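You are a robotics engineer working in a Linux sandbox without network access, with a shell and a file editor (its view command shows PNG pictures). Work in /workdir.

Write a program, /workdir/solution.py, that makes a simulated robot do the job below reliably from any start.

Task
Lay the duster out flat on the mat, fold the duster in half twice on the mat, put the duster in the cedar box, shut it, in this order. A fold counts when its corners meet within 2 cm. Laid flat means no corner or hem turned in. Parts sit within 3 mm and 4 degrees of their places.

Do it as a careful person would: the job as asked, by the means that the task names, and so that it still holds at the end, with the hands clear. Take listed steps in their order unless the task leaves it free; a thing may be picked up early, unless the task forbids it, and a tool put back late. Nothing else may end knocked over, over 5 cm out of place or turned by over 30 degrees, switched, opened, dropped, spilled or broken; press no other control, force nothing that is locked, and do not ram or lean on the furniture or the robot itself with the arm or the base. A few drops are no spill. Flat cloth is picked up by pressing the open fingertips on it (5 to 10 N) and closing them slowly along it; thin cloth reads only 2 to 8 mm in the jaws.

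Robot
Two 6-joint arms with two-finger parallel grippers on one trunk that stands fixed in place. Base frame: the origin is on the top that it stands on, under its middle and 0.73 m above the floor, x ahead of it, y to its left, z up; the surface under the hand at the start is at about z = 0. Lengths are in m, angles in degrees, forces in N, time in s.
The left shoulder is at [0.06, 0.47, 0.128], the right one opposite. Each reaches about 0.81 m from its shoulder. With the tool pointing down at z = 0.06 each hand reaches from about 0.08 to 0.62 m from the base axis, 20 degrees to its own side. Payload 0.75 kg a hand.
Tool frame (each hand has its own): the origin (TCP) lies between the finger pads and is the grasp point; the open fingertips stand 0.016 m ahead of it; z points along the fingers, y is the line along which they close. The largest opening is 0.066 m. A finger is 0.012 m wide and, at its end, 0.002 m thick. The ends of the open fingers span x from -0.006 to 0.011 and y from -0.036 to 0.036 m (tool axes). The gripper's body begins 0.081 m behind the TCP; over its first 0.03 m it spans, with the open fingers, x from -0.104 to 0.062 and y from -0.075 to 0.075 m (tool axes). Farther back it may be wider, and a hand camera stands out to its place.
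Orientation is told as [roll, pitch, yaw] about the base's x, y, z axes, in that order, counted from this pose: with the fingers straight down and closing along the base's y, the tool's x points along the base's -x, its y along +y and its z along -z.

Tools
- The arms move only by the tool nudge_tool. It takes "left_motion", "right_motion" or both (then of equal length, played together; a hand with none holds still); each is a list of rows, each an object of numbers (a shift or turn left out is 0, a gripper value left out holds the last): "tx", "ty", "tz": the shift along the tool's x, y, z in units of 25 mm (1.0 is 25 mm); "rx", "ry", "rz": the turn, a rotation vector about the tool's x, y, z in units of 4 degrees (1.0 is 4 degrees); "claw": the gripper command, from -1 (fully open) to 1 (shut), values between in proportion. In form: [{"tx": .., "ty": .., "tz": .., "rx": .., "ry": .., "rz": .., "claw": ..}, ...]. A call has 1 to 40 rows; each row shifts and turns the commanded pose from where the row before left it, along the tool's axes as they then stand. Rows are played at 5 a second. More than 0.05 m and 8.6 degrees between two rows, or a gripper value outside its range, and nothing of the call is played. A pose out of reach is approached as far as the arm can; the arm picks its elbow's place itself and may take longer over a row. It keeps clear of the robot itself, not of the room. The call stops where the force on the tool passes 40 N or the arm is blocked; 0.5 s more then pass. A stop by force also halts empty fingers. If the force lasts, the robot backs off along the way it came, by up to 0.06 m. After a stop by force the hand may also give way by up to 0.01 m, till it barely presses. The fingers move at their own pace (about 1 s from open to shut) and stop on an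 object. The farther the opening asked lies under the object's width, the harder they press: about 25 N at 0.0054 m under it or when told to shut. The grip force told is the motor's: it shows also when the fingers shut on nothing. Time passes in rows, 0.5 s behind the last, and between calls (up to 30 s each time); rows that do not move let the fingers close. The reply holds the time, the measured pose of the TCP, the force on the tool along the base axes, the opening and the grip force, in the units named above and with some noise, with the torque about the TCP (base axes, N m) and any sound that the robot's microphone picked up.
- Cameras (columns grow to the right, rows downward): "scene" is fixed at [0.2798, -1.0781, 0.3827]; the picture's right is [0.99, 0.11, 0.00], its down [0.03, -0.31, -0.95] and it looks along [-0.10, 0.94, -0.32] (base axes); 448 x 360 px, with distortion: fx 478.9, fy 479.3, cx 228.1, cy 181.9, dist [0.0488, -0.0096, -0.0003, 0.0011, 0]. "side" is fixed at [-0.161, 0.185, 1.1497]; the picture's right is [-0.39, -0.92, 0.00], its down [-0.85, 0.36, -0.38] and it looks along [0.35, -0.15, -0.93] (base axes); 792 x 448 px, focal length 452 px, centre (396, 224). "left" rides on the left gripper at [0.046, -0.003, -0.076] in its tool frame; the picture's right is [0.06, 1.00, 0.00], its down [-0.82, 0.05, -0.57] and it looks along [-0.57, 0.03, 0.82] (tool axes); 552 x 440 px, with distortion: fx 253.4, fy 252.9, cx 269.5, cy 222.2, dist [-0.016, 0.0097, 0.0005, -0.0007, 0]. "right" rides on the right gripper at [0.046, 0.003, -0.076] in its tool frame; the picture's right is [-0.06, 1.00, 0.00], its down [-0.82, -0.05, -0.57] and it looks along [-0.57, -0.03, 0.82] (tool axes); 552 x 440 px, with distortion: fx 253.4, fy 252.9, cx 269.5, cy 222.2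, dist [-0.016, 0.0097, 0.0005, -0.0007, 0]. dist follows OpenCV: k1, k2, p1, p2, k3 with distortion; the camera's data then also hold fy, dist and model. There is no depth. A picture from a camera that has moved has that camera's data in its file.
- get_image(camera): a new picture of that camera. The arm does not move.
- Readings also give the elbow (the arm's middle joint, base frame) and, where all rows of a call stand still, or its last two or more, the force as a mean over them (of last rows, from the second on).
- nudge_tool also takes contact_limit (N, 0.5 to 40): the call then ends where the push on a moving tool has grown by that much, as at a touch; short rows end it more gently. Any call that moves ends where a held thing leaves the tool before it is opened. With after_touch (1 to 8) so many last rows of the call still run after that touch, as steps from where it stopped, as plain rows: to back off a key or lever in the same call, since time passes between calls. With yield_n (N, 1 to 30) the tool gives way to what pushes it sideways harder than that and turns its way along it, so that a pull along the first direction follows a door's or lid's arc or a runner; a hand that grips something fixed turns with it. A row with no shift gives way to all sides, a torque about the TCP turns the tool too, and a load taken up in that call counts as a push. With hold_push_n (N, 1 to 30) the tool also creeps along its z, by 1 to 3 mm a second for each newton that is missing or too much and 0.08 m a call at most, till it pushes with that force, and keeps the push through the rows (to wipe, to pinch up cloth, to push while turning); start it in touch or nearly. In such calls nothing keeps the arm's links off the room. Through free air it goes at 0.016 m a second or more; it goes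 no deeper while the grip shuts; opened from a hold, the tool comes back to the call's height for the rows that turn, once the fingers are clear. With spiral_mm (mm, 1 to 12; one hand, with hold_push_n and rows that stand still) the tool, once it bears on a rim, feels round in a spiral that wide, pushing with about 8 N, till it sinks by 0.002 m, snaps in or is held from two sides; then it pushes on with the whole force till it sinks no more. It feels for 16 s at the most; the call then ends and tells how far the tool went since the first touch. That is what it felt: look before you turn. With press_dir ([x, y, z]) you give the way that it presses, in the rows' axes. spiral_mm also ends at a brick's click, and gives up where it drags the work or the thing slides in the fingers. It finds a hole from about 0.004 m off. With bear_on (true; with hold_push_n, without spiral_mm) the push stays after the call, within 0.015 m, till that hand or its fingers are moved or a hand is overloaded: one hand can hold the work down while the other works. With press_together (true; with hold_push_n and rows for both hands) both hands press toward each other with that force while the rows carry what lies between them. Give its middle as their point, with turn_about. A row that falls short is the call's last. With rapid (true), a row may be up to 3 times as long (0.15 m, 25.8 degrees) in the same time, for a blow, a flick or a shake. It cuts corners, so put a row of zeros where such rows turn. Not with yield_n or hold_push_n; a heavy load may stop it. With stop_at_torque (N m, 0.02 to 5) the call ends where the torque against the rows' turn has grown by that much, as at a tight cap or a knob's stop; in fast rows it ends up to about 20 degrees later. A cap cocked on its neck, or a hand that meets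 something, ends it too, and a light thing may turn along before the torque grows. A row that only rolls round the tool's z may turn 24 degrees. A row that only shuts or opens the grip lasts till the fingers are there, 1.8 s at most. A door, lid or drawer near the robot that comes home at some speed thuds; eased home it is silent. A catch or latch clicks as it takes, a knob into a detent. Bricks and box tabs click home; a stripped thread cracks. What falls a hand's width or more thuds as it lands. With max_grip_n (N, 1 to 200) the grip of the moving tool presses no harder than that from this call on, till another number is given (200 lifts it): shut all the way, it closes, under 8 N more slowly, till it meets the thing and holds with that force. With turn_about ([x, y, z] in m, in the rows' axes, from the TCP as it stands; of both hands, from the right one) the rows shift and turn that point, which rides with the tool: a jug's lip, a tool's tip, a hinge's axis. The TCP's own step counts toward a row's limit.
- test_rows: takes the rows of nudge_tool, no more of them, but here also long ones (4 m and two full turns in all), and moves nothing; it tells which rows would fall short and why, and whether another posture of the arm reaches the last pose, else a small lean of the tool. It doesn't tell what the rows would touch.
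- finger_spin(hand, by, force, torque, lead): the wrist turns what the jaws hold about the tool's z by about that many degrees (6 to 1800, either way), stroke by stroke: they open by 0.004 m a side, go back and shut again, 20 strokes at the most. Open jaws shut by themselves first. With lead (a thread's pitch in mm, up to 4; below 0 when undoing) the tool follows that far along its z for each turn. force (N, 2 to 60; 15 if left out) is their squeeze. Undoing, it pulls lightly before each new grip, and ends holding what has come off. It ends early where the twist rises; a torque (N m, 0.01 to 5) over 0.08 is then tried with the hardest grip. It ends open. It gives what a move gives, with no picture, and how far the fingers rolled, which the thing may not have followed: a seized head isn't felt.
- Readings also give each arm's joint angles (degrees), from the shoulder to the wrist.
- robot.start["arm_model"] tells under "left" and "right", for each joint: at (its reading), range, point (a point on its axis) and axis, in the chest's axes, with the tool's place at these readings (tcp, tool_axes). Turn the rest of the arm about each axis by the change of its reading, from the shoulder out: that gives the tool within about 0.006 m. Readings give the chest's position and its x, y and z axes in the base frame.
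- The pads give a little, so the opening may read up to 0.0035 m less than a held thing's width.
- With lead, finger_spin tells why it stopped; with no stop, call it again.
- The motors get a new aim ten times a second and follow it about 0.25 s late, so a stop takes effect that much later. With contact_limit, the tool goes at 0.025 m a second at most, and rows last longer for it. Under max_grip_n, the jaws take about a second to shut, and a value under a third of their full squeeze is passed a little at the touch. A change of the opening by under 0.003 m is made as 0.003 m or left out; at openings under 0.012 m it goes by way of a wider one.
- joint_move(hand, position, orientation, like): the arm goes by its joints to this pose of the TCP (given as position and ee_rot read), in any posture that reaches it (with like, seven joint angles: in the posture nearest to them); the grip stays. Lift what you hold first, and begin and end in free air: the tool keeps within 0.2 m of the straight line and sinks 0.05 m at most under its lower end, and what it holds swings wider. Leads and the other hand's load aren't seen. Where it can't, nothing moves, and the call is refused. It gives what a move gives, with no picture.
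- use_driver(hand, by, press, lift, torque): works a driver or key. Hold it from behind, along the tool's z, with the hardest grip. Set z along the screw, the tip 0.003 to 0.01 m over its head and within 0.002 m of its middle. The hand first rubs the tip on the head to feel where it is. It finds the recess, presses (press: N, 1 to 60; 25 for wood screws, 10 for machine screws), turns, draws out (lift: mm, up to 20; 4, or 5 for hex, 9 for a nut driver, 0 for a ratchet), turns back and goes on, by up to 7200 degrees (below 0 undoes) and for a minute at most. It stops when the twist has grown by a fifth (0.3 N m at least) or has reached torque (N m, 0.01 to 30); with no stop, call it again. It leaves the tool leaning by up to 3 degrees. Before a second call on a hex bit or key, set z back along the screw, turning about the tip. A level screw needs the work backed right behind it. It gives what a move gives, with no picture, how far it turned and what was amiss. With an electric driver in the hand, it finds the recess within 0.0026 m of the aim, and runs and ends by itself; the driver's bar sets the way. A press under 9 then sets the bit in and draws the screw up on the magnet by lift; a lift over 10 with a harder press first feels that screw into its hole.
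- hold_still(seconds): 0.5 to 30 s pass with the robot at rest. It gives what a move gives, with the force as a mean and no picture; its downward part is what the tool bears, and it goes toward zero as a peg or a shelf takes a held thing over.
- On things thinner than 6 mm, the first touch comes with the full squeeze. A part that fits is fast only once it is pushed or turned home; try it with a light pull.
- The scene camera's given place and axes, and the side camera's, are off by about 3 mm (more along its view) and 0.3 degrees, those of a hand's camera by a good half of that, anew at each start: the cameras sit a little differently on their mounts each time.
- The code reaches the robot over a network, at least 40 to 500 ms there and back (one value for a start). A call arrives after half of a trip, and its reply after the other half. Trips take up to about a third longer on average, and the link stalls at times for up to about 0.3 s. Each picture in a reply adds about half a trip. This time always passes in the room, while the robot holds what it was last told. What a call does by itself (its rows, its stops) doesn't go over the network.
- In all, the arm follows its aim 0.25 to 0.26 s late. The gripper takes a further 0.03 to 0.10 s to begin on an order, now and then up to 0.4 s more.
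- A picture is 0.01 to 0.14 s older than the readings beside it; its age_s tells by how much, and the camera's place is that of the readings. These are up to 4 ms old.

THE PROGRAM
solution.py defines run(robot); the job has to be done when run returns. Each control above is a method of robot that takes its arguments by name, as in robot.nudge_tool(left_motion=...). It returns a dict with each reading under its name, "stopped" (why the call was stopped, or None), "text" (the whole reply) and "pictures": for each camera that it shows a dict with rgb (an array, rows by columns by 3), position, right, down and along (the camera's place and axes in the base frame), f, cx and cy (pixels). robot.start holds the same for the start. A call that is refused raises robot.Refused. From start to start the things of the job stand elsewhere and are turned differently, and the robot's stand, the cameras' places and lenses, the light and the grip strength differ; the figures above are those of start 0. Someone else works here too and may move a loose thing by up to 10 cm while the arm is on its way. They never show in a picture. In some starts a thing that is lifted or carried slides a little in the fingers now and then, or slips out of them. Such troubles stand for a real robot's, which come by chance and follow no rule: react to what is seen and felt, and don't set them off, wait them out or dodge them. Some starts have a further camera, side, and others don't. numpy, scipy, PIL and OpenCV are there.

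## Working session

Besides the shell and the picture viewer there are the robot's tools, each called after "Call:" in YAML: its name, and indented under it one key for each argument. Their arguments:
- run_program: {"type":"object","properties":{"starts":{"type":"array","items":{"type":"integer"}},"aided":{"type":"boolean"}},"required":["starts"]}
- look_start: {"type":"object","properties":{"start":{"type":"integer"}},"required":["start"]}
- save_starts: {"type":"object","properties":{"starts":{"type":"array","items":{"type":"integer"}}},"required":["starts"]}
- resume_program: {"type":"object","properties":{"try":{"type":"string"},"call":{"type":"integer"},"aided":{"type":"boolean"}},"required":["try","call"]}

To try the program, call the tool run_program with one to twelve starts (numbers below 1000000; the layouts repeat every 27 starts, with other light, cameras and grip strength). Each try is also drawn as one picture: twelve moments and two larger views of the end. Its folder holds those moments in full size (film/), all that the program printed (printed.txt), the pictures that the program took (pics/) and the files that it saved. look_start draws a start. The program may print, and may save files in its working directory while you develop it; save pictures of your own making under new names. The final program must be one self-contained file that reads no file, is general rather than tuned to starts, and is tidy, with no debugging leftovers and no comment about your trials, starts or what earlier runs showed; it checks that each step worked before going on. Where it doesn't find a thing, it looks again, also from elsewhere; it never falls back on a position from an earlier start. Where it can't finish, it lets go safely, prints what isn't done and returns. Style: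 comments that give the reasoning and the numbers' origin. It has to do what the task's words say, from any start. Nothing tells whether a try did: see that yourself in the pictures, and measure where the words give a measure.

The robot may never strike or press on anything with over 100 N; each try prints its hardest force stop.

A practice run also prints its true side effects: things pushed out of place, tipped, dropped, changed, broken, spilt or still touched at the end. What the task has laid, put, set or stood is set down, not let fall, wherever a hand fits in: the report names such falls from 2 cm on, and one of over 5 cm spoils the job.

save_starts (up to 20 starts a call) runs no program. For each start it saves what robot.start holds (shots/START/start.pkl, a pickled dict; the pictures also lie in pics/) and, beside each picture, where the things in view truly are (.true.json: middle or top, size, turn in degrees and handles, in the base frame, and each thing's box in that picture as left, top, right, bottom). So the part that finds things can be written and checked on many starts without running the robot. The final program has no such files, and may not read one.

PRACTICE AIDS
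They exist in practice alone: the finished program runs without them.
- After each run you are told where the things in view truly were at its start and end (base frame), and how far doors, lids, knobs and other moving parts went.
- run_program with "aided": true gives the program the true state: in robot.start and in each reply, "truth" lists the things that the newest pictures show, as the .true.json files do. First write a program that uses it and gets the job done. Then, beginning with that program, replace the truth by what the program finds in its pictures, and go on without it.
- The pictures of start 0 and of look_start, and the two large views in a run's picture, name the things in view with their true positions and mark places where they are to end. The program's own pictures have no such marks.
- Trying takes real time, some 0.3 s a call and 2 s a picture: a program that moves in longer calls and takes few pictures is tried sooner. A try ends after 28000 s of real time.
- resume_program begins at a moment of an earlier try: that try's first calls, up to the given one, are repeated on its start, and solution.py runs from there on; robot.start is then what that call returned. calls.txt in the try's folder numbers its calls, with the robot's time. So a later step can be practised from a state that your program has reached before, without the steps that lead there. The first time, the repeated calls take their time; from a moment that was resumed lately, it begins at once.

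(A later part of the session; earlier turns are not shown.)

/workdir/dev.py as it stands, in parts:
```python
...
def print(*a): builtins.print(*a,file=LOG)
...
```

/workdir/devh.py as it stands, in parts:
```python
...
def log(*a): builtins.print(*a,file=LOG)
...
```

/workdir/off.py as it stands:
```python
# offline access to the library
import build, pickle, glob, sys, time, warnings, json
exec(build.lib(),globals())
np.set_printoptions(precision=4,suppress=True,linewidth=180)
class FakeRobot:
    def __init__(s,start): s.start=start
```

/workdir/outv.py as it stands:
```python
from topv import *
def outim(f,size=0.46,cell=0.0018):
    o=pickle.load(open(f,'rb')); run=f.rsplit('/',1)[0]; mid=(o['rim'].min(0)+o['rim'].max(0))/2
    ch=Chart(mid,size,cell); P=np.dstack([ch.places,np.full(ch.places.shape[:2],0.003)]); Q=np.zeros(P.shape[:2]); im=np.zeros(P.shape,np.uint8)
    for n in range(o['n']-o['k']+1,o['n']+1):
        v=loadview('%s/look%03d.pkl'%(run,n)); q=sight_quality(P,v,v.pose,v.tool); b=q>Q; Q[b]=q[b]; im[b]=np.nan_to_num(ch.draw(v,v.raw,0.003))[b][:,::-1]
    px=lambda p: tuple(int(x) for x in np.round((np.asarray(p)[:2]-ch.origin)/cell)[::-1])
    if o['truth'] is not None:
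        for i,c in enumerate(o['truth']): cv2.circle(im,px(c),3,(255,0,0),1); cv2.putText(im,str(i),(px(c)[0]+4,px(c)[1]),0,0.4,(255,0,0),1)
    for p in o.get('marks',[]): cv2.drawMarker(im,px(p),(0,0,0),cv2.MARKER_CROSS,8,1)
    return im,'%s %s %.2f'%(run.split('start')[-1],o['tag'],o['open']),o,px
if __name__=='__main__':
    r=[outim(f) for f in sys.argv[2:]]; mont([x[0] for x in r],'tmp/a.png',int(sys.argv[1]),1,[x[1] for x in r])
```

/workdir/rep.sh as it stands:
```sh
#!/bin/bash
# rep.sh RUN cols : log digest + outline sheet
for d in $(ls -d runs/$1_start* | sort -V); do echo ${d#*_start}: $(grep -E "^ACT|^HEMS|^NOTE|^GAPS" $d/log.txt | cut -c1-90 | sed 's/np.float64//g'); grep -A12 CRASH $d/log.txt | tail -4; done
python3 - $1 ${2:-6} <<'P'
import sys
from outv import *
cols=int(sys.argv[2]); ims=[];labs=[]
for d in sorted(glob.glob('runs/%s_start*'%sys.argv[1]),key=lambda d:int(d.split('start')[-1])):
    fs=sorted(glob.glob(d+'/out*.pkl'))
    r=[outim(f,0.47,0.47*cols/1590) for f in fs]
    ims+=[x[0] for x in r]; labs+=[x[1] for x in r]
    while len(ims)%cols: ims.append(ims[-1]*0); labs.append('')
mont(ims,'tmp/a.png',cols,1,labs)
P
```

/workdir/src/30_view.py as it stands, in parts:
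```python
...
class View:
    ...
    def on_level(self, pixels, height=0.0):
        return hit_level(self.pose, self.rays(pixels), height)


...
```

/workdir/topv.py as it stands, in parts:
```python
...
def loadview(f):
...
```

```bash
cd /workdir && ls runs | tail -30; ls runs/030_start0 | head -80; cat runs/030_start0/log.txt | cut -c1-220 | head -150
```

```text
030_start0
030_start1
030_start2
030_start3
030_start4
030_start5
031_start2
032_start2
033_start2
034_start2
035_start0
035_start1
035_start2
035_start3
035_start4
035_start5
035_start6
035_start7
036_start0
037_start0
038_start0
039_start0
040_start0
041_start0
042_start1
042_start2
042_start3
042_start4
042_start5
042_start6
calls.txt
film
film.png
log.txt
look001.pkl
look002.pkl
look003.pkl
look004.pkl
look005.pkl
look006.pkl
look007.pkl
look008.pkl
look009.pkl
look010.pkl
look011.pkl
look012.pkl
look013.pkl
look014.pkl
look015.pkl
look016.pkl
out011.pkl
out012.pkl
out014.pkl
out016.pkl
pics
printed.txt
solution.py
 #1 t1.9 r 6 [0.2459, -0.2193, 0.2531] [-0.5, 24.7, 19.2] F [-6.7, -7.4, -5.1] w 0.066 0.1   
 #2 look 1 right  ([[0.339, -0.611, 0.025], [0.289, -0.561, 0.018], [0.284, -0.347, 0.003], [0.419, -0.525, 0.023]], 0.36, 0.054)
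cal True
 #3 t6.5 r 14 [0.2043, -0.1565, 0.2136] [-1.4, 12.9, 108.9] F [4.1, 12.0, 3.5] w 0.066 0.0   
 #4 look 2 right  ([[0.339, -0.611, 0.025], [0.289, -0.561, 0.018], [0.284, -0.347, 0.003], [0.419, -0.525, 0.023]], 0.36, 0.054)
cal True
 #5 t10.4 r 9 [0.2667, -0.1214, 0.0981] [-1.5, -9.9, 59.9] F [0.9, 2.8, 4.6] w 0.066 0.1   
 #6 look 3 right  ([[0.339, -0.611, 0.025], [0.289, -0.561, 0.018], [0.284, -0.347, 0.003], [0.419, -0.525, 0.023]], 0.36, 0.054)
cal True
 #7 t14.8 r 13 [0.2061, -0.2016, 0.1123] [-0.8, -1.7, -22.1] F [4.6, 8.7, -0.6] w 0.066 0.1   
 #8 look 4 right  ([[0.339, -0.611, 0.025], [0.289, -0.561, 0.018], [0.284, -0.347, 0.003], [0.419, -0.525, 0.023]], 0.36, 0.054)
cal True
 #9 t18.7 r 12 [0.2017, -0.3064, 0.1745] [-0.7, -20.3, 48.0] F [2.4, 6.1, 1.8] w 0.066 0.1   
 #10 look 5 right  ([[0.339, -0.611, 0.025], [0.289, -0.561, 0.018], [0.284, -0.347, 0.003], [0.419, -0.525, 0.023]], 0.36, 0.054)
cal True
 #11 t23.2 l 14 [0.2996, 0.1975, 0.2537] [0.3, 10.4, -89.5] F [-6.5, 9.3, -7.1] w 0.066 0.1   
 #11 t23.2 r 14 [0.3042, -0.3613, 0.214] [-1.7, 15.0, 17.6] F [-7.1, -2.7, -4.1] w 0.066 0.1   
 #12 look 6 left  ([[0.339, -0.611, 0.025], [0.289, -0.561, 0.018], [0.284, -0.347, 0.003], [0.419, -0.525, 0.023]], 0.36, 0.054)
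cal True
 #13 t26.3 l 6 [0.1832, 0.1788, 0.2115] [0.8, -15.2, -81.1] F [5.7, -9.5, 3.5] w 0.066 0.0   
 #14 look 7 left  ([[0.339, -0.611, 0.025], [0.289, -0.561, 0.018], [0.284, -0.347, 0.003], [0.419, -0.525, 0.023]], 0.36, 0.054)
cal True
 #15 t30.7 l 10 [0.223, 0.0159, 0.1305] [0.8, 0.1, -140.8] F [-4.8, 13.7, -3.2] w 0.066 0.1   
 #16 look 8 left  ([[0.339, -0.611, 0.025], [0.289, -0.561, 0.018], [0.284, -0.347, 0.003], [0.419, -0.525, 0.023]], 0.36, 0.054)
cal True
 #17 t35.2 l 11 [0.2017, 0.0002, 0.0822] [0.8, -14.5, -71.1] F [4.6, -14.7, -1.6] w 0.066 0.1   
 #18 look 9 left  ([[0.339, -0.611, 0.025], [0.289, -0.561, 0.018], [0.284, -0.347, 0.003], [0.419, -0.525, 0.023]], 0.36, 0.054)
cal True
 #19 t39.4 l 12 [0.2244, 0.0177, 0.1398] [-0.6, 9.0, -1.5] F [-6.7, 14.7, -3.7] w 0.066 0.0   
 #20 look 10 left  ([[0.339, -0.611, 0.025], [0.289, -0.561, 0.018], [0.284, -0.347, 0.003], [0.419, -0.525, 0.023]], 0.36, 0.054)
cal True
misses [1.5373 1.3354 0.736  0.865  0.4692 0.6164 0.4638 0.5033 0.6963 0.7058] mat [ 0.1551 -0.1293]
left [ 0.1  0.  -0.2 -0.4  1.5  1.4] [ 0.2  0.7  0.9 -1.6 -0.8 -1.6]
right [ 0.1 -0.2 -0.2  1.3  0.3 -2.7] [-0.2 -0.7 -1.5  0.4  0.4 -0.4]
 #21 t43.2 l 10 [0.3034, 0.2442, 0.2113] [0.2, -0.7, -61.0] F [8.6, -9.1, 3.4] w 0.066 0.2   
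 #22 t46.0 r 8 [0.1848, -0.5772, 0.3129] [-0.6, 29.0, 41.9] F [0.9, 1.7, -3.1] w 0.066 0.0   
 #23 look 11 right 0.0 ([[0.339, -0.611, 0.025], [0.289, -0.561, 0.018], [0.284, -0.347, 0.003], [0.419, -0.525, 0.023]], 0.36, 0.054)
OUTLINE 0 1 views open 0.37 cpu 0.7
HEMS [(5.6, 194), (6.0, 211), (6.9, 162)]
 #25 t51.0 r 18 [0.3093, -0.387, 0.0502] [0.1, -0.9, -64.2] F [0.7, -0.2, 4.7] w 0.0559 0.1   
 #26 t52.1 r 2 [0.3081, -0.3871, 0.0446] [-0.2, -0.9, -64.2] F [-0.3, 0.1, 3.2] w 0.0559 0.0   
 #27 t54.0 r 6 [0.3086, -0.3867, 0.0307] [-0.2, -0.9, -64.3] F [1.09, -0.21, 4.88] w 0.0559 0.1   
 #28 t55.7 r 5 [0.3081, -0.3868, 0.0174] [0.0, -0.9, -64.3] F [-0.81, -0.13, 11.09] w 0.0559 0.0   
 #29 t64.4 r 14 [0.3092, -0.3866, 0.0174] [0.2, -0.9, -64.3] F [-0.97, -0.35, 11.2] w 0.0039 6.9   
 #30 t68.1 r 15 [0.26, -0.4212, 0.3883] [2.9, -0.1, -93.0] F [3.5, 1.7, -1.6] w 0.0029 4.3   
 #31 t69.4 r 3 [0.2598, -0.4213, 0.3884] [2.9, -0.1, -93.0] F [2.84, 1.63, -0.57] w 0.0029 4.6   
 #32 t72.9 r 14 [0.2611, -0.0187, 0.0478] [1.1, -1.3, -92.6] F [-4.5, -11.1, 1.0] w 0.0029 3.9   
 #33 t74.4 r 4 [0.2626, 0.0061, 0.0249] [1.3, -1.1, -92.7] F [-5.0, -12.9, 1.0] w 0.0029 4.1   
ACT corner True [0.0029] call 33
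 #34 t76.3 r 4 [0.2626, 0.0064, 0.0248] [1.3, -1.1, -92.7] F [-4.54, -11.43, 1.2] w 0.0398 0.1   
 #35 t78.0 r 5 [0.2628, 0.007, 0.0879] [0.8, -2.5, -92.9] F [1.5, 1.4, -5.7] w 0.0398 0.1   
 #36 t82.8 l 20 [0.255, 0.2458, 0.211] [0.3, -0.7, -61.2] F [7.8, -7.8, 4.1] w 0.066 0.0   
 #36 t82.8 r 20 [0.2757, -0.2709, 0.2142] [-1.4, 0.5, 42.3] F [5.9, 6.3, 2.2] w 0.0658 0.1   
 #37 t85.3 r 8 [0.2221, -0.2678, 0.3098] [-0.2, -8.1, 86.2] F [1.0, 0.3, -5.0] w 0.0658 0.1   
 #38 look 12 right 1corner.0 ([[0.323, -0.303, 0.001], [0.184, -0.167, 0.002], [0.255, 0.057, 0.01], [0.242, -0.148, 0.001]], 0.41, 0.04)
OUTLINE 1corner 1 views open 0.41 cpu 0.4
HEMS [(4.2, 248), (4.8, 229), (5.5, 182)]
 #40 t88.5 l 9 [0.2594, 0.027, 0.0447] [0.5, -1.0, -82.4] F [1.2, -2.2, 4.0] w 0.0499 0.0   
 #40 t88.5 r 9 [0.2709, -0.2447, 0.0508] [-1.1, 0.9, 96.4] F [1.9, 1.6, 4.1] w 0.0499 0.0   
 #41 t89.6 l 2 [0.259, 0.0264, 0.0436] [0.3, -1.3, -82.3] F [1.9, -3.0, 3.2] w 0.0499 0.1   
 #41 t89.6 r 2 [0.2687, -0.2452, 0.0443] [-0.4, 0.7, 97.1] F [0.6, 1.2, 4.9] w 0.0499 0.1   
 #42 t91.5 l 6 [0.259, 0.0262, 0.0292] [0.4, -1.4, -82.3] F [1.64, -2.05, 4.58] w 0.0499 0.0   
 #42 t91.5 r 6 [0.2683, -0.2457, 0.0298] [-0.4, 0.7, 97.1] F [0.52, 1.17, 4.45] w 0.0499 0.2   
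 #43 t93.2 l 5 [0.257, 0.0262, 0.0162] [0.4, -1.5, -82.4] F [0.9, -1.68, 5.61] w 0.0499 0.1   
 #43 t93.2 r 5 [0.2699, -0.2444, 0.0171] [-0.4, 0.6, 97.2] F [-0.2, 0.76, 8.27] w 0.0499 0.4   
 #44 t94.7 l 4 [0.257, 0.0262, 0.0161] [0.4, -1.5, -82.4] F [-1.44, 5.27, 8.77] w 0.0499 0.1   
 #44 t94.7 r 4 [0.27, -0.2444, 0.017] [-0.5, 0.6, 97.2] F [0.14, 0.69, 11.94] w 0.0499 0.6   
 #45 t96.2 l 4 [0.2571, 0.0262, 0.0161] [0.4, -1.5, -82.4] F [-1.55, 5.26, 10.19] w 0.0502 0.5   
 #46 t100.5 l 13 [0.2489, 0.023, 0.0161] [0.2, -1.7, -83.0] F [-3.8, 6.01, 11.57] w 0.0036 0.1  stopped in row 10 (left hand): the held thing left the tool; the commanded pose is now the measured one 
 #46 t100.5 r 13 [0.2702, -0.2437, 0.0171] [-0.6, 0.4, 97.2] F [-2.2, -1.34, 11.13] w 0.0052 0.4  stopped in row 10 (left hand): the held thing left the tool; the commanded pose is now the measured one 
 #47 t102.0 l 4 [0.2515, 0.0238, 0.0162] [-0.7, -2.0, -82.4] F [-5.48, 10.28, 1.53] w 0.0018 24.7   
 #47 t102.0 r 4 [0.2705, -0.2434, 0.017] [-0.6, 0.3, 97.2] F [-3.22, -4.16, 10.43] w 0.0026 25.1   
 #48 t105.1 l 12 [0.1139, 0.0036, 0.2656] [-0.1, -1.8, -84.8] F [-3.0, 17.7, -10.2] w 0.0018 25.2   
 #48 t105.1 r 12 [0.1216, -0.2636, 0.2651] [-1.4, 0.6, 93.4] F [2.5, 6.3, 3.4] w 0.0026 25.1   
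 #49 t106.4 l 3 [0.1139, 0.0036, 0.2658] [-0.1, -1.8, -84.8] F [-1.66, 17.48, -9.88] w 0.0018 24.8   
 #49 t106.4 r 3 [0.1215, -0.2638, 0.265] [-1.4, 0.6, 93.4] F [2.49, 6.39, 3.02] w 0.0026 24.9   
 #50 t109.3 l 10 [0.3924, 0.0033, 0.051] [0.0, -1.7, -84.8] F [-13.7, 18.7, -1.4] w 0.0018 25.5   
 #50 t109.3 r 10 [0.3892, -0.2694, 0.0489] [0.0, 1.1, 94.4] F [-8.6, -4.2, 1.5] w 0.0026 25.0   
 #51 t110.8 l 4 [0.4161, 0.0015, 0.0287] [0.0, -1.5, -84.7] F [-16.2, 20.7, -0.9] w 0.0018 25.2   
 #51 t110.8 r 4 [0.4132, -0.2689, 0.0265] [0.1, 1.1, 94.4] F [-8.7, -4.6, 1.6] w 0.0026 24.4   
ACT ends True [0.0018, 0.0026] call 51
 #52 t112.7 l 4 [0.4163, 0.0015, 0.0287] [0.0, -1.5, -84.8] F [-8.76, 10.87, 0.22] w 0.0398 0.0   
 #52 t112.7 r 4 [0.4152, -0.2688, 0.027] [-0.1, 1.0, 94.5] F [-8.0, -4.29, 1.37] w 0.0395 0.0   
 #53 t114.5 l 5 [0.4151, 0.003, 0.0895] [0.7, -2.7, -84.9] F [-3.0, 1.6, -5.5] w 0.0398 0.1   
 #53 t114.5 r 5 [0.4152, -0.2692, 0.0949] [1.0, 1.6, 94.4] F [0.8, 1.3, -6.6] w 0.0395 0.0   
 #54 t117.1 l 9 [0.2546, 0.2456, 0.2131] [-0.5, -1.7, -61.6] F [7.1, -7.9, 1.8] w 0.0658 0.1   
 #54 t117.1 r 9 [0.2763, -0.2718, 0.2128] [-1.2, 0.4, 42.3] F [7.2, 6.4, 2.9] w 0.0655 0.1   
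 #55 t119.6 r 8 [0.2205, -0.269, 0.3087] [-0.3, -8.4, 86.0] F [1.4, 0.6, -4.9] w 0.0655 0.0   
 #56 look 13 right 2ends.0 ([[0.37, -0.337, 0.001], [0.32, -0.208, 0.006], [0.434, 0.037, 0.006], [0.242, -0.094, 0.001]], 0.63, 0.028)
 #57 t122.1 r 5 [0.3428, -0.2886, 0.3148] [-0.9, 10.5, 86.5] F [-6.8, -6.0, -7.4] w 0.0655 0.2   
 #58 look 14 right 2ends.1 ([[0.37, -0.337, 0.001], [0.32, -0.208, 0.006], [0.434, 0.037, 0.006], [0.242, -0.094, 0.001]], 0.63, 0.028)
OUTLINE 2ends 2 views open 0.65 cpu 1.0
HEMS [(1.1, 269), (3.6, 235)]
 #60 t126.4 l 11 [0.4367, 0.0115, 0.0467] [-1.3, -1.0, -29.2] F [-15.8, 18.7, -1.6] w 0.0437 0.0   
 #60 t126.4 r 11 [0.28, -0.0889, 0.0483] [-0.9, 1.2, 117.5] F [1.6, 0.7, 3.7] w 0.0437 0.2   
 #61 t127.5 l 2 [0.4367, 0.0095, 0.0449] [-1.4, -1.0, -29.2] F [-15.2, 18.8, -1.8] w 0.0437 0.1   
 #61 t127.5 r 2 [0.2773, -0.0887, 0.0449] [-0.7, 1.2, 117.9] F [1.4, 1.6, 4.8] w 0.0437 0.0   
 #62 t129.4 l 6 [0.4365, 0.0084, 0.0252] [-1.2, -0.7, -29.1] F [9.3, -10.74, 2.24] w 0.0437 0.0   
 #62 t129.4 r 6 [0.2773, -0.0882, 0.0298] [-0.7, 1.1, 117.9] F [0.66, 0.95, 4.51] w 0.0437 0.1   
 #63 t131.1 l 5 [0.4363, 0.0083, 0.0186] [-1.4, -1.3, -29.2] F [14.96, -17.64, 7.39] w 0.0437 0.2   
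 #63 t131.1 r 5 [0.2772, -0.0883, 0.0161] [-0.7, 1.1, 118.0] F [1.06, 1.48, 6.02] w 0.0437 0.6   
 #64 t132.6 r 4 [0.2773, -0.0881, 0.016] [-0.8, 1.0, 118.0] F [0.34, 0.09, 9.6] w 0.0437 0.1   
 #65 t140.3 l 11 [0.428, 0.0019, 0.0195] [-1.0, -1.7, -28.6] F [9.98, -9.85, 5.34] w 0.0073 8.2   
 #65 t140.3 r 11 [0.2896, -0.0749, 0.0159] [-0.6, 0.7, 118.6] F [-5.01, -7.15, 6.86] w 0.0029 8.1   
 #66 t144.2 l 15 [0.4521, -0.0309, 0.2863] [-37.0, -5.1, 30.2] F [-8.2, 10.3, -5.4] w 0.0018 24.3   
 #66 t144.2 r 15 [0.4577, -0.2263, 0.283] [0.9, 0.4, 174.4] F [-15.6, -8.3, -9.4] w 0.0029 7.9   
 #67 t145.5 l 3 [0.4517, -0.0308, 0.2869] [-37.0, -5.1, 30.2] F [-8.49, 10.27, -5.1] w 0.0018 25.1   
 #67 t145.5 r 3 [0.4577, -0.2263, 0.2834] [0.9, 0.4, 174.4] F [-14.67, -8.97, -10.66] w 0.0029 8.3   
 #68 t148.0 l 9 [0.1125, -0.0398, 0.0428] [-0.5, 0.5, 28.3] F [1.9, -16.2, -1.1] w 0.0016 25.4 {'rapid': True}  
 #68 t148.0 r 9 [0.1217, -0.2252, 0.0537] [-0.1, 1.4, 175.9] F [0.3, 1.6, 3.6] w 0.0029 7.4 {'rapid': True}  
 #69 t149.5 l 4 [0.0926, -0.0402, 0.0289] [-1.5, 0.8, 28.7] F [0.4, -5.9, 3.6] w 0.0016 25.7   
 #69 t149.5 r 4 [0.0984, -0.2235, 0.0305] [-0.1, 1.3, 175.7] F [0.2, 0.6, 4.2] w 0.0029 8.1   
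ACT hem True [0.0016, 0.0029] call 69
 #70 t151.0 l 4 [0.0925, -0.042, 0.0221] [-1.9, 1.0, 28.7] F [1.0, -0.4, 5.3] w 0.0016 25.1   
 #70 t151.0 r 4 [0.0975, -0.223, 0.0188] [-0.2, 1.3, 175.7] F [0.9, 0.8, 5.0] w 0.0029 7.8   
 #71 t153.6 l 9 [0.0873, -0.0246, 0.0176] [-2.4, 1.3, 28.1] F [0.6, -13.9, 7.2] w 0.0442 1.0 {'hold_push_n': 3.5}  
 #71 t153.6 r 9 [0.0974, -0.2393, 0.0163] [-1.0, 1.3, 176.1] F [-0.5, 9.3, 10.4] w 0.0439 0.0 {'hold_push_n': 3.5}  
 #72 t155.3 l 5 [0.0895, -0.0174, 0.0854] [0.1, 0.2, 28.7] F [-0.5, -2.8, -6.1] w 0.0437 0.0   
 #72 t155.3 r 5 [0.0987, -0.247, 0.099] [1.0, 1.5, 175.8] F [-0.1, 0.7, -7.0] w 0.0445 0.1   
 #73 t159.9 l 19 [0.2539, 0.2485, 0.2109] [-0.3, -0.5, -60.5] F [4.4, -5.3, 0.5] w 0.0658 0.0   
 #73 t159.9 r 19 [0.2727, -0.278, 0.2092] [-1.9, 1.4, 42.3] F [-5.1, -2.8, -2.2] w 0.0655 0.0   
 #74 t162.5 r 8 [0.2212, -0.2699, 0.3064] [0.2, -7.2, 86.5] F [0.7, 0.6, -6.7] w 0.0655 0.0   
 #75 look 15 right 3hem.0 ([[0.354, -0.283, 0.003], [0.331, -0.013, 0.001], [0.089, -0.026, 0.021], [0.076, -0.268, 0.001]], 0.89, 0.027)
 #76 t164.9 r 5 [0.2117, -0.1109, 0.3067] [-0.4, -7.9, 86.7] F [-3.8, -9.7, -7.3] w 0.0655 0.0   
 #77 look 16 right 3hem.1 ([[0.354, -0.283, 0.003], [0.331, -0.013, 0.001], [0.089, -0.026, 0.021], [0.076, -0.268, 0.001]], 0.89, 0.027)
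OUTLINE 3hem 2 views open 0.91 cpu 0.9
HEMS [(0.8, 273), (1.8, 265), (2.4, 246), (3.6, 242)]
 #79 t169.9 l 16 [0.3264, -0.0386, 0.0425] [-1.0, 0.0, 11.0] F [1.4, -2.2, 4.2] w 0.0437 0.1   
 #79 t169.9 r 16 [0.3428, -0.2597, 0.044] [-1.7, -0.4, -4.9] F [1.2, 0.5, 4.2] w 0.0445 0.2   
 #80 t171.0 l 2 [0.3236, -0.0454, 0.0393] [-0.9, 0.3, 11.1] F [-10.5, 22.0, -0.9] w 0.0437 0.1   
 #80 t171.0 r 2 [0.3424, -0.2564, 0.0416] [-1.4, -0.4, -4.8] F [-5.9, -5.6, 2.3] w 0.0445 0.0   
 #81 t172.9 l 6 [0.3242, -0.0472, 0.0335] [-1.0, 0.2, 11.1] F [-2.08, 3.83, 2.89] w 0.0437 0.1   
 #81 t172.9 r 6 [0.3452, -0.2531, 0.032] [-1.0, -0.9, -4.8] F [1.12, 0.47, 4.67] w 0.0445 0.1   
 #82 t174.6 l 5 [0.3251, -0.0492, 0.0178] [-1.4, 0.1, 11.1] F [2.87, -5.06, 7.03] w 0.0437 0.0   
 #82 t174.6 r 5 [0.3443, -0.2525, 0.0171] [-0.8, -0.9, -4.9] F [0.83, -0.15, 7.96] w 0.0445 0.0   
 #83 t176.1 l 4 [0.3252, -0.0495, 0.0177] [-1.5, 0.1, 11.1] F [7.22, -13.36, 10.91] w 0.0437 0.0   
 #83 t176.1 r 4 [0.3443, -0.2525, 0.017] [-0.8, -0.9, -4.9] F [0.42, -0.54, 9.82] w 0.0445 0.0   
CRASH Traceback (most recent call last):
  File "solution.py", line 987, in run
    try: main(robot)
         ~~~~^^^^^^^
  File "solution.py", line 1031, in main
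    ok=plan.carry(rig,0.4 if kind=='hem' else 0.22); log('ACT',kind,ok,[a.width for a in plan.grips],'call',spy.calls)
  File "solution.py", line 838, in carry
    if not pinch(rig, self.grips, self.bite):
           ~~~~~^^^^^^^^^^^^^^^^^^^^^^^^^^^^
  File "solution.py", line 767, in pinch
    if not rig.play({arm: [(shifted(aims[arm], vec(grip.slide, 0) * way), opening)
           ~~~~~~~~^^^^^^^^^^^^^^^^^^^^^^^^^^^^^^^^^^^^^^^^^^^^^^^^^^^^^^^^^^^^^^^
                           for way, opening in zip(closed, openings)] for arm, grip in grips.items()}):
```

View /workdir/start0/pics/000_side.png

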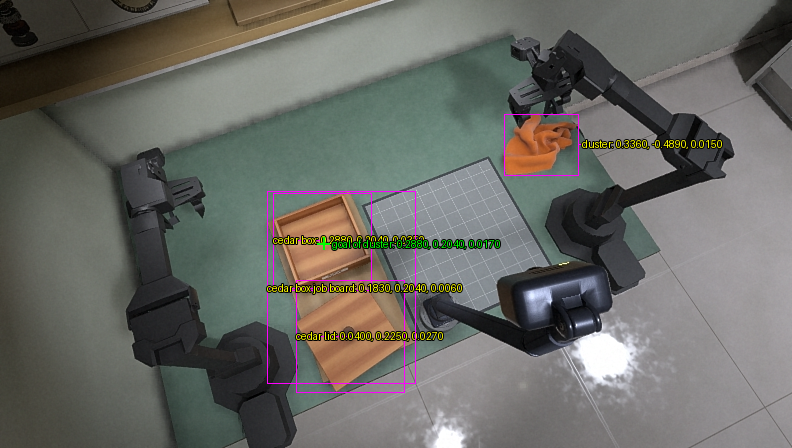

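View /workdir/start0/pics/000_scene.png

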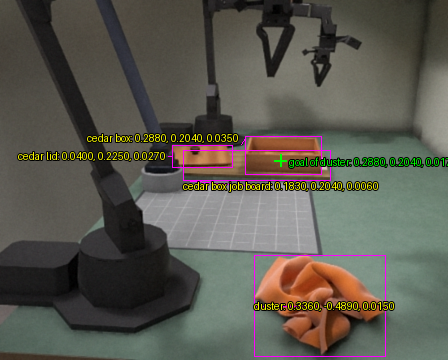

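```bash
cd /workdir && tail -42 runs/028_start0/solution.py | cut -c1-260; echo; grep -E "GAPS|^[A-Z]" runs/028_start0/log.txt | cut -c1-200; ./rep.sh 030 6
```

```text
        log('PRESS',[(np.round((a.tip-vec(spots[a][0][:2],0))*1000,1).tolist(),round(float(a.force[2]-f0[a]),1),round(float(roll_of(a)),1)) for a in spots])
        todo={a:[(shifted(a.aim,-UP*np.clip((push-a.force[2]+f0[a])/3000,0,0.002)),None)]+[(None,None)]*3 for a in spots if push-a.force[2]+f0[a]>1.5}
        if not todo: break
        rig.play({a:todo.get(a,[(None,None)]*4) for a in spots})
def close(rig,inward,w,n=10):
    """inward {arm: unit xy vector (or zero)}"""
    aims={a:a.aim for a in inward}
    for _ in range(5):
        now=min(w,max(a.width for a in inward)); ws=list(np.linspace(now,0,2+int(now/w*(n-1)))[1:])+[0,0]
        st=rig.play({a:[(shifted(aims[a],vec(inward[a],0)*(w-max(x-0.003,0.003))/2),x) for x in ws] for a in inward})
        if not st: break
    log('CLOSE',[(np.round(a.tip*1000,1).tolist(),float(a.force[2]),a.width,round(float(roll_of(a)),1)) for a in inward])
def gaps(spy):
    c=spy.corners(); d=lambda i,j: np.round((c[i]-c[j])*1000).tolist()
    log('GAPS 0-1',d(0,1),'3-2',d(3,2),'0-3',d(0,3),'1-2',d(1,2),'top',spy.truth['duster']['top_z'])
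def pair(rig,c,z,ang,half,lean=0):
    L,R=rig.arms; u=heading(ang)
    return {L:tilted(L,vec(c+half*u,z+0.002),attitude(ang+180,lean)),R:tilted(R,vec(c-half*u,z),attitude(ang,lean))}
def layover(spy,rig,end,ang,half,d,lean=0,speed=0.12,shots=True):
    path(rig,[pair(rig,end-d*0.14,0.115,ang,half,lean),pair(rig,end-d*0.10,0.095,ang,half,lean)],speed=speed)
    if shots: shot(spy)
    path(rig,[pair(rig,end-d*0.05,0.06,ang,half,lean),pair(rig,end,0.012,ang,half,lean)],speed=speed)
    rig.jaws(rig.arms,0.03,4)
    if shots: shot(spy)
    path(rig,[pair(rig,end+d*0.005,0.06,ang,half+0.01,lean)],speed=0.08)


def run(robot):
    spy,rig,cal=reboot(robot); L,R=rig.left,rig.right
    shot(spy); c=spy.corners()
    pL=(c[2][:2]+c[3][:2])/2+[0,-0.022]; pR=(c[1][:2]+c[0][:2])/2+[0,0.022]
    press(rig,{L:(pL,attitude(-90,0)),R:(pR,attitude(90,0))},0.044); close(rig,{L:vec(0,0),R:vec(0,0)},0.044); assert min(L.width,R.width)>0.001
    c0=(pL+pR)/2; half=norm(pL-pR)/2; end=vec(0.222,-0.17); d=vec(0,-1); st=end-d*0.17
    path(rig,[pair(rig,c0,0.08,90,half),pair(rig,c0,0.155,95,half)]+[pair(rig,c0+(st-c0)*k,0.16,95+85*k,half) for k in np.linspace(0,1,7)[1:]],speed=0.12); shot(spy)
    layover(spy,rig,end,180,half,d)
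    rig.move({L:TP(0.2,0.1,0.2,-60,0),R:TP(0.3,-0.25,0.2,90,0)},opening=0.066); shot(spy); gaps(spy)
    c=spy.corners(); hem=c[:,1].mean(); c0=vec(c[:,0].mean(),hem-0.064); half=0.046
    press(rig,{L:(c0+[0,half],attitude(-90,38)),R:(c0-[0,half],attitude(90,38))},0.048); close(rig,{L:vec(0,0),R:vec(0,0)},0.048); shot(spy); assert min(L.width,R.width)>0.001
    end=vec(0.31,c0[1]); d=vec(1,0); st=end-d*0.17
    path(rig,[pair(rig,c0,0.06,90,half,38),pair(rig,st,0.155,90,half,38)],speed=0.1); shot(spy)
    layover(spy,rig,end,90,half,d,38)
    overview(spy,rig); gaps(spy)

PRESS [([1.5, 0.8, 2.8], 4.8, -0.1), ([2.0, -0.2, 2.2], 4.2, -0.4)]
PRESS [([1.5, 0.8, 2.7], 5.7, -0.1), ([2.1, -0.1, 2.1], 4.6, -0.5)]
CLOSE [([228.0, -22.3, 2.6], 9.15, 0.0026, 0.1), ([225.4, -249.2, 1.0], 7.17, 0.0023, -0.2)]
GAPS 0-1 [2.0, 5.0, 9.0] 3-2 [7.0, 9.0, 0.0] 0-3 [270.0, 7.0, 9.0] 1-2 [275.0, 11.0, 0.0] top 0.018
PRESS [([1.4, -1.4, 9.5], 2.7, -0.0), ([-0.3, 1.4, 7.5], 0.3, 0.3)]
PRESS [([1.3, -1.6, 9.5], 4.3, -0.1), ([0.1, 2.1, 6.8], 3.3, 0.1)]
PRESS [([1.3, -1.6, 9.4], 4.8, -0.1), ([0.5, 2.7, 6.8], 5.8, -0.0)]
CLOSE [([220.0, -77.9, 9.7], 7.43, 0.0042, 0.1), ([224.6, -162.7, 6.7], 11.91, 0.0039, -0.2)]
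GAPS 0-1 [10.0, 13.0, -1.0] 3-2 [-4.0, 2.0, 1.0] 0-3 [14.0, -2.0, -1.0] 1-2 [0.0, -13.0, 1.0] top 0.025
0: HEMS [(5.6, 194), (6.0, 211), (6.9, 162)] ACT corner True [0.0029] call 33 HEMS [(4.2, 248), (4.8, 229), (5.5, 182)] ACT ends True [0.0018, 0.0026] call 51 HEMS [(1.1, 269), (3.6, 235)] ACT hem True [0.0016, 0.0029] call 69 HEMS [(0.8, 273), (1.8, 265), (2.4, 246), (3.6, 242)]
  File "solution.py", line 767, in pinch
    if not rig.play({arm: [(shifted(aims[arm], vec(grip.slide, 0) * way), opening)
           ~~~~~~~~^^^^^^^^^^^^^^^^^^^^^^^^^^^^^^^^^^^^^^^^^^^^^^^^^^^^^^^^^^^^^^^
                           for way, opening in zip(closed, openings)] for arm, grip in grips.items()}):
1: HEMS [(7.5, 169)] ACT corner True [0.0026] call 34 HEMS [(2.8, 247), (3.8, 246), (4.4, 220), (6.3, 184)] ACT ends True [0.003, 0.0027] call 51 HEMS [(2.5, 259), (2.6, 256)] ACT hem True [0.0022, 0.0023] call 69 HEMS [(1.3, 274), (2.9, 253), (4.2, 222), (5.1, 202)] ACT hem True [0.002, 0.003] call 91 HEMS [(1.0, 273), (1.9, 253), (2.0, 253), (2.4, 270)]
2: HEMS [(3.6, 236), (6.0, 191)] ACT corner True [0.0023] call 33 HEMS [(3.5, 225), (5.6, 176)] ACT ends True [0.0029, 0.0029] call 52 HEMS [(3.2, 229), (3.8, 226)] ACT hem True [0.0017, 0.0029] call 70 HEMS [(2.0, 253), (2.4, 244), (3.6, 270), (4.7, 186)] ACT hem True [0.002, 0.0017] call 90 HEMS [(0.7, 263), (0.9, 260), (4.3, 271), (4.3, 208)]
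3: HEMS [(5.7, 219)] ACT corner True [0.002] call 34 HEMS [(4.5, 219), (5.2, 212), (5.7, 263), (6.1, 174)] ACT ends True [0.0024, 0.002] call 53 HEMS [(3.1, 228), (3.7, 242), (4.5, 252)] ACT hem True [0.0024, 0.0024] call 71 HEMS [(1.0, 270), (2.8, 228), (3.4, 206), (4.2, 266)] ACT hem True [0.0016, 0.0028] call 98 HEMS [(0.9, 271), (1.1, 268), (2.7, 236), (2.8, 273)]
4: HEMS [] ACT corner True [0.002] call 34 HEMS [] ACT ends True [0.0099, 0.002] call 52 HEMS [(1.6, 271), (3.5, 228), (3.8, 221)] ACT hem True [0.0031, 0.0037] call 71 HEMS [(0.8, 272), (2.8, 256), (4.1, 254)] ACT hem True [0.0031, 0.0024] call 91 HEMS [(0.9, 271), (1.7, 269), (3.9, 282)] ACT hem False [0.0, 0.0024] call 107
    ~~~~~~~~^^^^^^^^^^^^^^^^^^^^^^^^^^^^^^^^^^^^^^^^^^^^^^^^^^^^^^^^^^^^^^^
  File "solution.py", line 272, in move
    steps = [inverse(way[leg]) @ way[leg + 1] for way in ways.values()]
             ~~~~~~~~~~~~~~~~~~^~~~~~~~~~~~~~
5: HEMS [(6.5, 201)] ACT corner True [0.0026] call 34 HEMS [(2.8, 216), (3.1, 241)] ACT ends True [0.0019, 0.0022] call 53 HEMS [(1.4, 273), (2.4, 247), (3.9, 211)] ACT hem True [0.0022, 0.0024] call 71 HEMS [(1.8, 260), (2.1, 256)] ACT hem True [0.0026, 0.0024] call 92 HEMS [(1.3, 260), (1.5, 253), (1.8, 263)] ACT hem True [0.0031, 0.0029] call 114
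```

View /workdir/tmp/a.png

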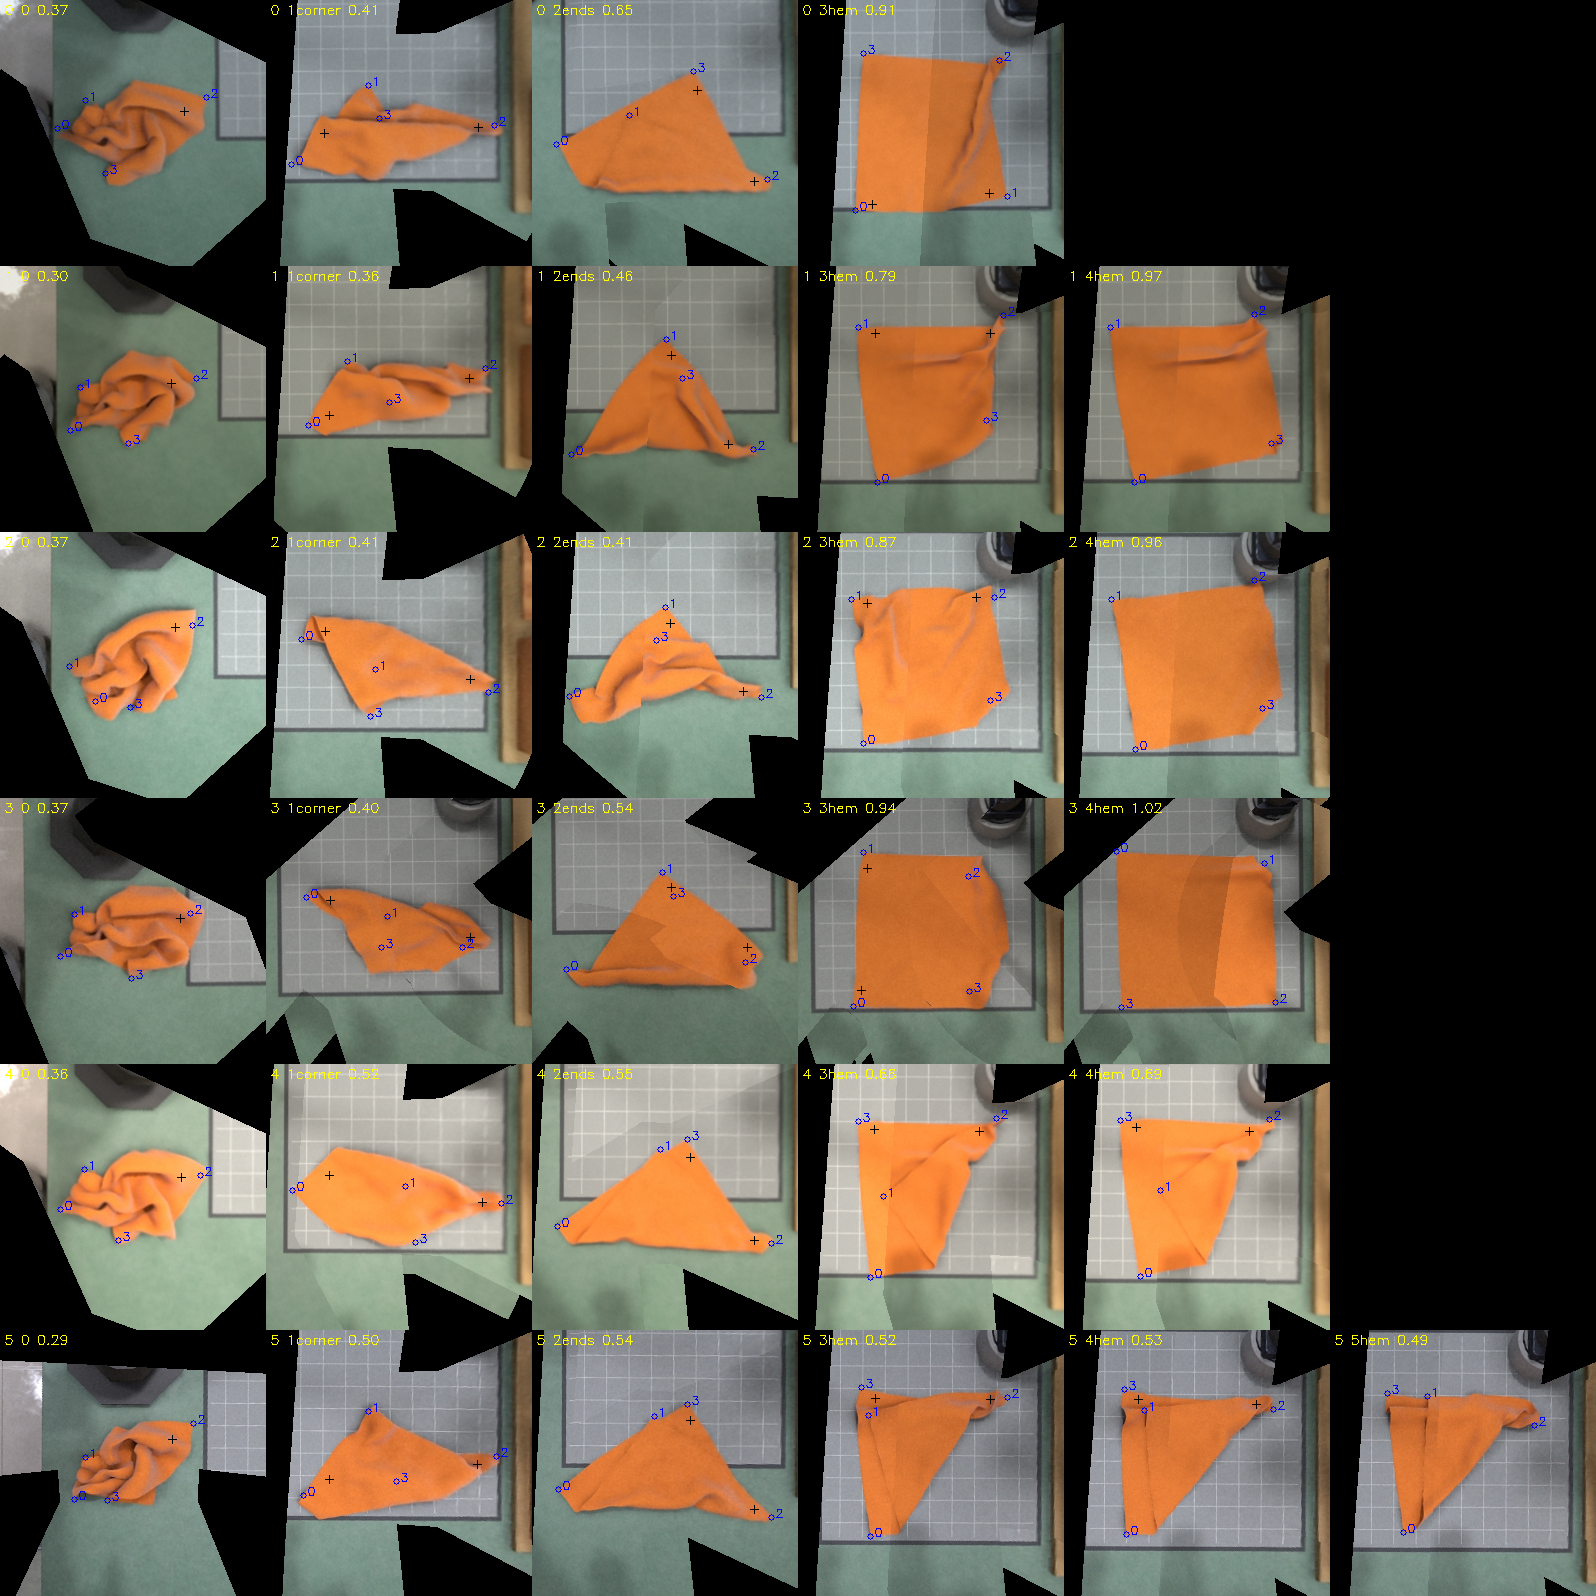

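```bash
cd /workdir && for r in 036 037 038 039 040 041; do echo == $r; sed -n '/^def main/,$p' runs/${r}_start0/solution.py | grep -E "grips_at|bite=" | cut -c1-220; grep -E "^(BITE|DY)" runs/${r}_start0/solution.py;  grep -E "^GAPS|^PINCH" runs/${r}_start0/log.txt | tail -1 | cut -c1-200; done; python3 -c "
import pickle
s=pickle.load(open('shots/0/start.pkl','rb'));print(s['arm_model']['left']['range']);print(s.keys())
import numpy as np
for k in range(0,40,3):
    s=pickle.load(open('shots/%d/start.pkl'%k,'rb'));print(k,s['left_position'],s['right_position'],s['right_ee_rot'],list(s['pictures']))
"; grep -E "^GAPS" runs/041_start0/log.txt; cat show.sh mont.py
```

```text
== 036
    bite=0.05; g=next(grips_at(L,spine-vec(0.008+bite/2,0),vec(1,0))); log('GRIP',g.R[2,2])
GAPS 0-1 [-25.0, 56.0, 17.0] 3-2 [47.0, 43.0, 40.0] 0-3 [71.0, -57.0, -41.0] 1-2 [143.0, -70.0, -18.0] top 0.085
== 037
    bite=0.056; g=next(grips_at(L,spine+vec(0.004-bite/2,0),vec(1,0),vec(-1,0))); g.R=spin('y',-3)@g.R if False else g.R
GAPS 0-1 [14.0, 23.0, 0.0] 3-2 [-23.0, -20.0, -1.0] 0-3 [37.0, 24.0, 0.0] 1-2 [0.0, -19.0, -1.0] top 0.054
== 038
    bite=0.052; g=next(grips_at(L,mid+d*0.045,across(d)))
GAPS 0-1 [-4.0, 15.0, -4.0] 3-2 [29.0, 34.0, 0.0] 0-3 [135.0, -194.0, 22.0] 1-2 [167.0, -175.0, 26.0] top 0.08
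== 039
    bite=BITE; g=next(grips_at(L,spine+vec(0.005-bite/2,0),vec(1,0),vec(-1,0))); g.R=spin('y',4)@g.R
BITE=0.036; DY=0.0
GAPS 0-1 [8.0, 16.0, -2.0] 3-2 [-21.0, -7.0, -3.0] 0-3 [31.0, 14.0, 0.0] 1-2 [2.0, -9.0, -1.0] top 0.05
== 040
    bite=BITE; g=next(grips_at(L,spine+vec(0.005-bite/2,0),vec(1,0),vec(-1,0))); g.R=spin('y',4)@g.R
BITE=0.036; DY=0.018
GAPS 0-1 [9.0, 2.0, -3.0] 3-2 [-2.0, -49.0, -2.0] 0-3 [18.0, 48.0, -3.0] 1-2 [7.0, -3.0, -2.0] top 0.056
== 041
    bite=BITE; g=next(grips_at(L,spine+vec(0.005-bite/2,0),vec(1,0),vec(-1,0))); g.R=spin('y',4)@g.R
BITE=0.036; DY=0.008
GAPS 0-1 [13.0, 22.0, 0.0] 3-2 [-2.0, 1.0, 1.0] 0-3 [15.0, 14.0, -2.0] 1-2 [0.0, -7.0, -1.0] top 0.052
[[-175.0, 175.0], [-104.0, 70.0], [0.0, 0.0], [2.0, 178.0], [-175.0, 175.0], [-105.0, 126.0], [-175.0, 175.0]]
dict_keys(['stopped', 'text', 't', 'left_position', 'left_ee_rot', 'left_ft_force', 'left_ft_torque', 'left_width', 'left_finger_force', 'left_joint angles', 'left_elbow', 'right_position', 'right_ee_rot', 'right_ft_force', 'right_ft_torque', 'right_width', 'right_finger_force', 'right_joint angles', 'right_elbow', 'chest position', 'chest axes', 'pictures', 'arm_model'])
0 [0.395, 0.4699, 0.2033] [0.2666, -0.3228, 0.3168] [-0.3, 0.4, 0.1] ['scene', 'right', 'left', 'side']
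3 [0.3965, 0.4696, 0.2563] [0.2919, -0.4008, 0.2624] [-0.2, 0.8, 0.3] ['scene', 'right', 'left', 'side']
6 [0.3949, 0.4695, 0.2028] [0.2649, -0.3244, 0.3592] [-0.4, 0.4, 0.1] ['scene', 'right', 'left', 'side']
9 [0.3955, 0.471, 0.2031] [0.2877, -0.3041, 0.3181] [-0.4, 0.5, 0.1] ['scene', 'right', 'left', 'side']
12 [0.3958, 0.4709, 0.2038] [0.2887, -0.3977, 0.3389] [-0.1, 0.6, 0.2] ['scene', 'right', 'left', 'side']
15 [0.3951, 0.4706, 0.2031] [0.3294, -0.4999, 0.3214] [0.2, 0.6, -0.1] ['scene', 'right', 'left', 'side']
18 [0.3959, 0.4698, 0.2494] [0.376, -0.3897, 0.2561] [-0.1, 0.8, 0.1] ['scene', 'right', 'left', 'side']
21 [0.3949, 0.4693, 0.2031] [0.3516, -0.3994, 0.3213] [-0.3, 0.7, 0.0] ['scene', 'right', 'left', 'side']
24 [0.3968, 0.4695, 0.2773] [0.3251, -0.3885, 0.2831] [-0.1, 0.9, 0.1] ['scene', 'right', 'left', 'side']
27 [0.3952, 0.4698, 0.2033] [0.2578, -0.3981, 0.3207] [-0.2, 0.5, 0.1] ['scene', 'right', 'left', 'side']
30 [0.3949, 0.4695, 0.2029] [0.2504, -0.3872, 0.3617] [-0.3, 0.6, 0.2] ['scene', 'right', 'left', 'side']
33 [0.395, 0.4695, 0.2031] [0.2758, -0.3989, 0.3528] [-0.3, 0.5, 0.1] ['scene', 'right', 'left', 'side']
36 [0.3956, 0.4708, 0.2031] [0.327, -0.5035, 0.3387] [0.0, 0.7, 0.1] ['scene', 'right', 'left', 'side']
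39 [0.3953, 0.4711, 0.2038] [0.2836, -0.3076, 0.3522] [-0.2, 0.7, 0.3] ['scene', 'right', 'left', 'side']
GAPS 0-1 [28.0, 21.0, 8.0] 3-2 [-5.0, 1.0, 1.0] 0-3 [32.0, 11.0, 5.0] 1-2 [-1.0, -9.0, -2.0] top 0.176
GAPS 0-1 [12.0, 22.0, 5.0] 3-2 [-2.0, 1.0, 1.0] 0-3 [13.0, 14.0, 3.0] 1-2 [-1.0, -7.0, -1.0] top 0.114
GAPS 0-1 [13.0, 22.0, 0.0] 3-2 [-2.0, 1.0, 1.0] 0-3 [15.0, 14.0, -2.0] 1-2 [0.0, -7.0, -1.0] top 0.052
GAPS 0-1 [13.0, 22.0, 0.0] 3-2 [-2.0, 1.0, 1.0] 0-3 [15.0, 14.0, -2.0] 1-2 [0.0, -7.0, -1.0] top 0.052
#!/bin/bash
# show.sh RUNDIR [cols] [scale] [filter]
d=$1; python3 mont.py tmp/a.png ${2:-4} ${3:-0.85} $(ls $d/pics/*.png | grep -v '/000_' | grep -E "${4:-.}")
import sys, cv2, numpy as np
def mont(files, out, cols=3, scale=1.0, labels=None):
    ims=[]
    for i,f in enumerate(files):
        im=cv2.imread(f) if isinstance(f,str) else f.copy()
        if im is None: im=np.zeros((100,100,3),np.uint8)
        if scale!=1: im=cv2.resize(im,None,fx=scale,fy=scale,interpolation=cv2.INTER_AREA if scale<1 else cv2.INTER_CUBIC)
        lab=labels[i] if labels else (f[-28:] if isinstance(f,str) else str(i))
        cv2.putText(im,str(lab),(4,14),0,0.45,(0,255,255),1)
        ims.append(im)
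    H=max(i.shape[0] for i in ims);W=max(i.shape[1] for i in ims)
    rows=(len(ims)+cols-1)//cols
    M=np.zeros((rows*H,cols*W,3),np.uint8)
    for i,im in enumerate(ims):
        r,c=divmod(i,cols);M[r*H:r*H+im.shape[0],c*W:c*W+im.shape[1]]=im
    cv2.imwrite(out,M)
if __name__=='__main__':
    mont(sys.argv[4:],sys.argv[1],int(sys.argv[2]),float(sys.argv[3]))
```

```bash
cd /workdir && cat > tmp/col.py <<'E'
from topv import *
for run in ['030_start%d'%i for i in range(6)]+['035_start%d'%i for i in range(8)]+['041_start0']:
    for cam in ('right','left'):
        cl=[];wd=[];mt=[]
        for f in sorted(glob.glob('runs/%s/look*.pkl'%run)):
            d=pickle.load(open(f,'rb'))
            if d['cam']!=cam or d['mat'] is None: continue
            v=loadview(f); px=np.stack(np.meshgrid(np.arange(4,548,4),np.arange(4,436,4)),-1).reshape(-1,2)
            P=v.on_level(px,0.01); c=v.rgb[px[:,1],px[:,0]]; lg=np.log(c+3); rg=lg[:,0]-lg[:,1]; rb=lg[:,0]-lg[:,2]; ok=c.max(1)>60
            o=ok&(rg>0.2)
            cl.append(np.c_[rg,rb,c[:,0]][o&(P[:,1]<0.06)&(P[:,1]>-0.65)&(P[:,0]<0.45)&(P[:,0]>0.1)]); wd.append(np.c_[rg,rb,c[:,0]][o&(P[:,1]>0.1)&(P[:,1]<0.33)&(P[:,0]<0.4)&(P[:,0]>-0.05)])
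            mt.append(np.c_[rg,rb,c[:,0]][ok&(rg<0.2)&(np.abs(P[:,:2]-d['mat'][:2,3]).max(1)<0.17)])
        out=[]
        for a in (cl,wd,mt):
            a=np.vstack(a) if a else np.zeros((0,3))
            out.append('rg %.2f %.2f %.2f rb %.2f %.2f %.2f R%3d'%(*np.percentile(a[:,0],[5,50,97]),*np.percentile(a[:,1],[5,50,97]),np.median(a[:,2])) if len(a)>300 else ' '*40)
        if any(o.strip() for o in out): print(run,cam[0],' | '.join(out))
E
PYTHONPATH=. python3 tmp/col.py
```

```text
Traceback (most recent call last):
  File "/workdir/tmp/col.py", line 1, in <module>
    from topv import *
  File "/workdir/topv.py", line 1, in <module>
    from off import *
  File "/workdir/off.py", line 3, in <module>
    exec(build.lib(),globals())
    ~~~~^^^^^^^^^^^^^^^^^^^^^^^
  File "<string>", line 1, in <module>
ModuleNotFoundError: No module named 'cv2'
```

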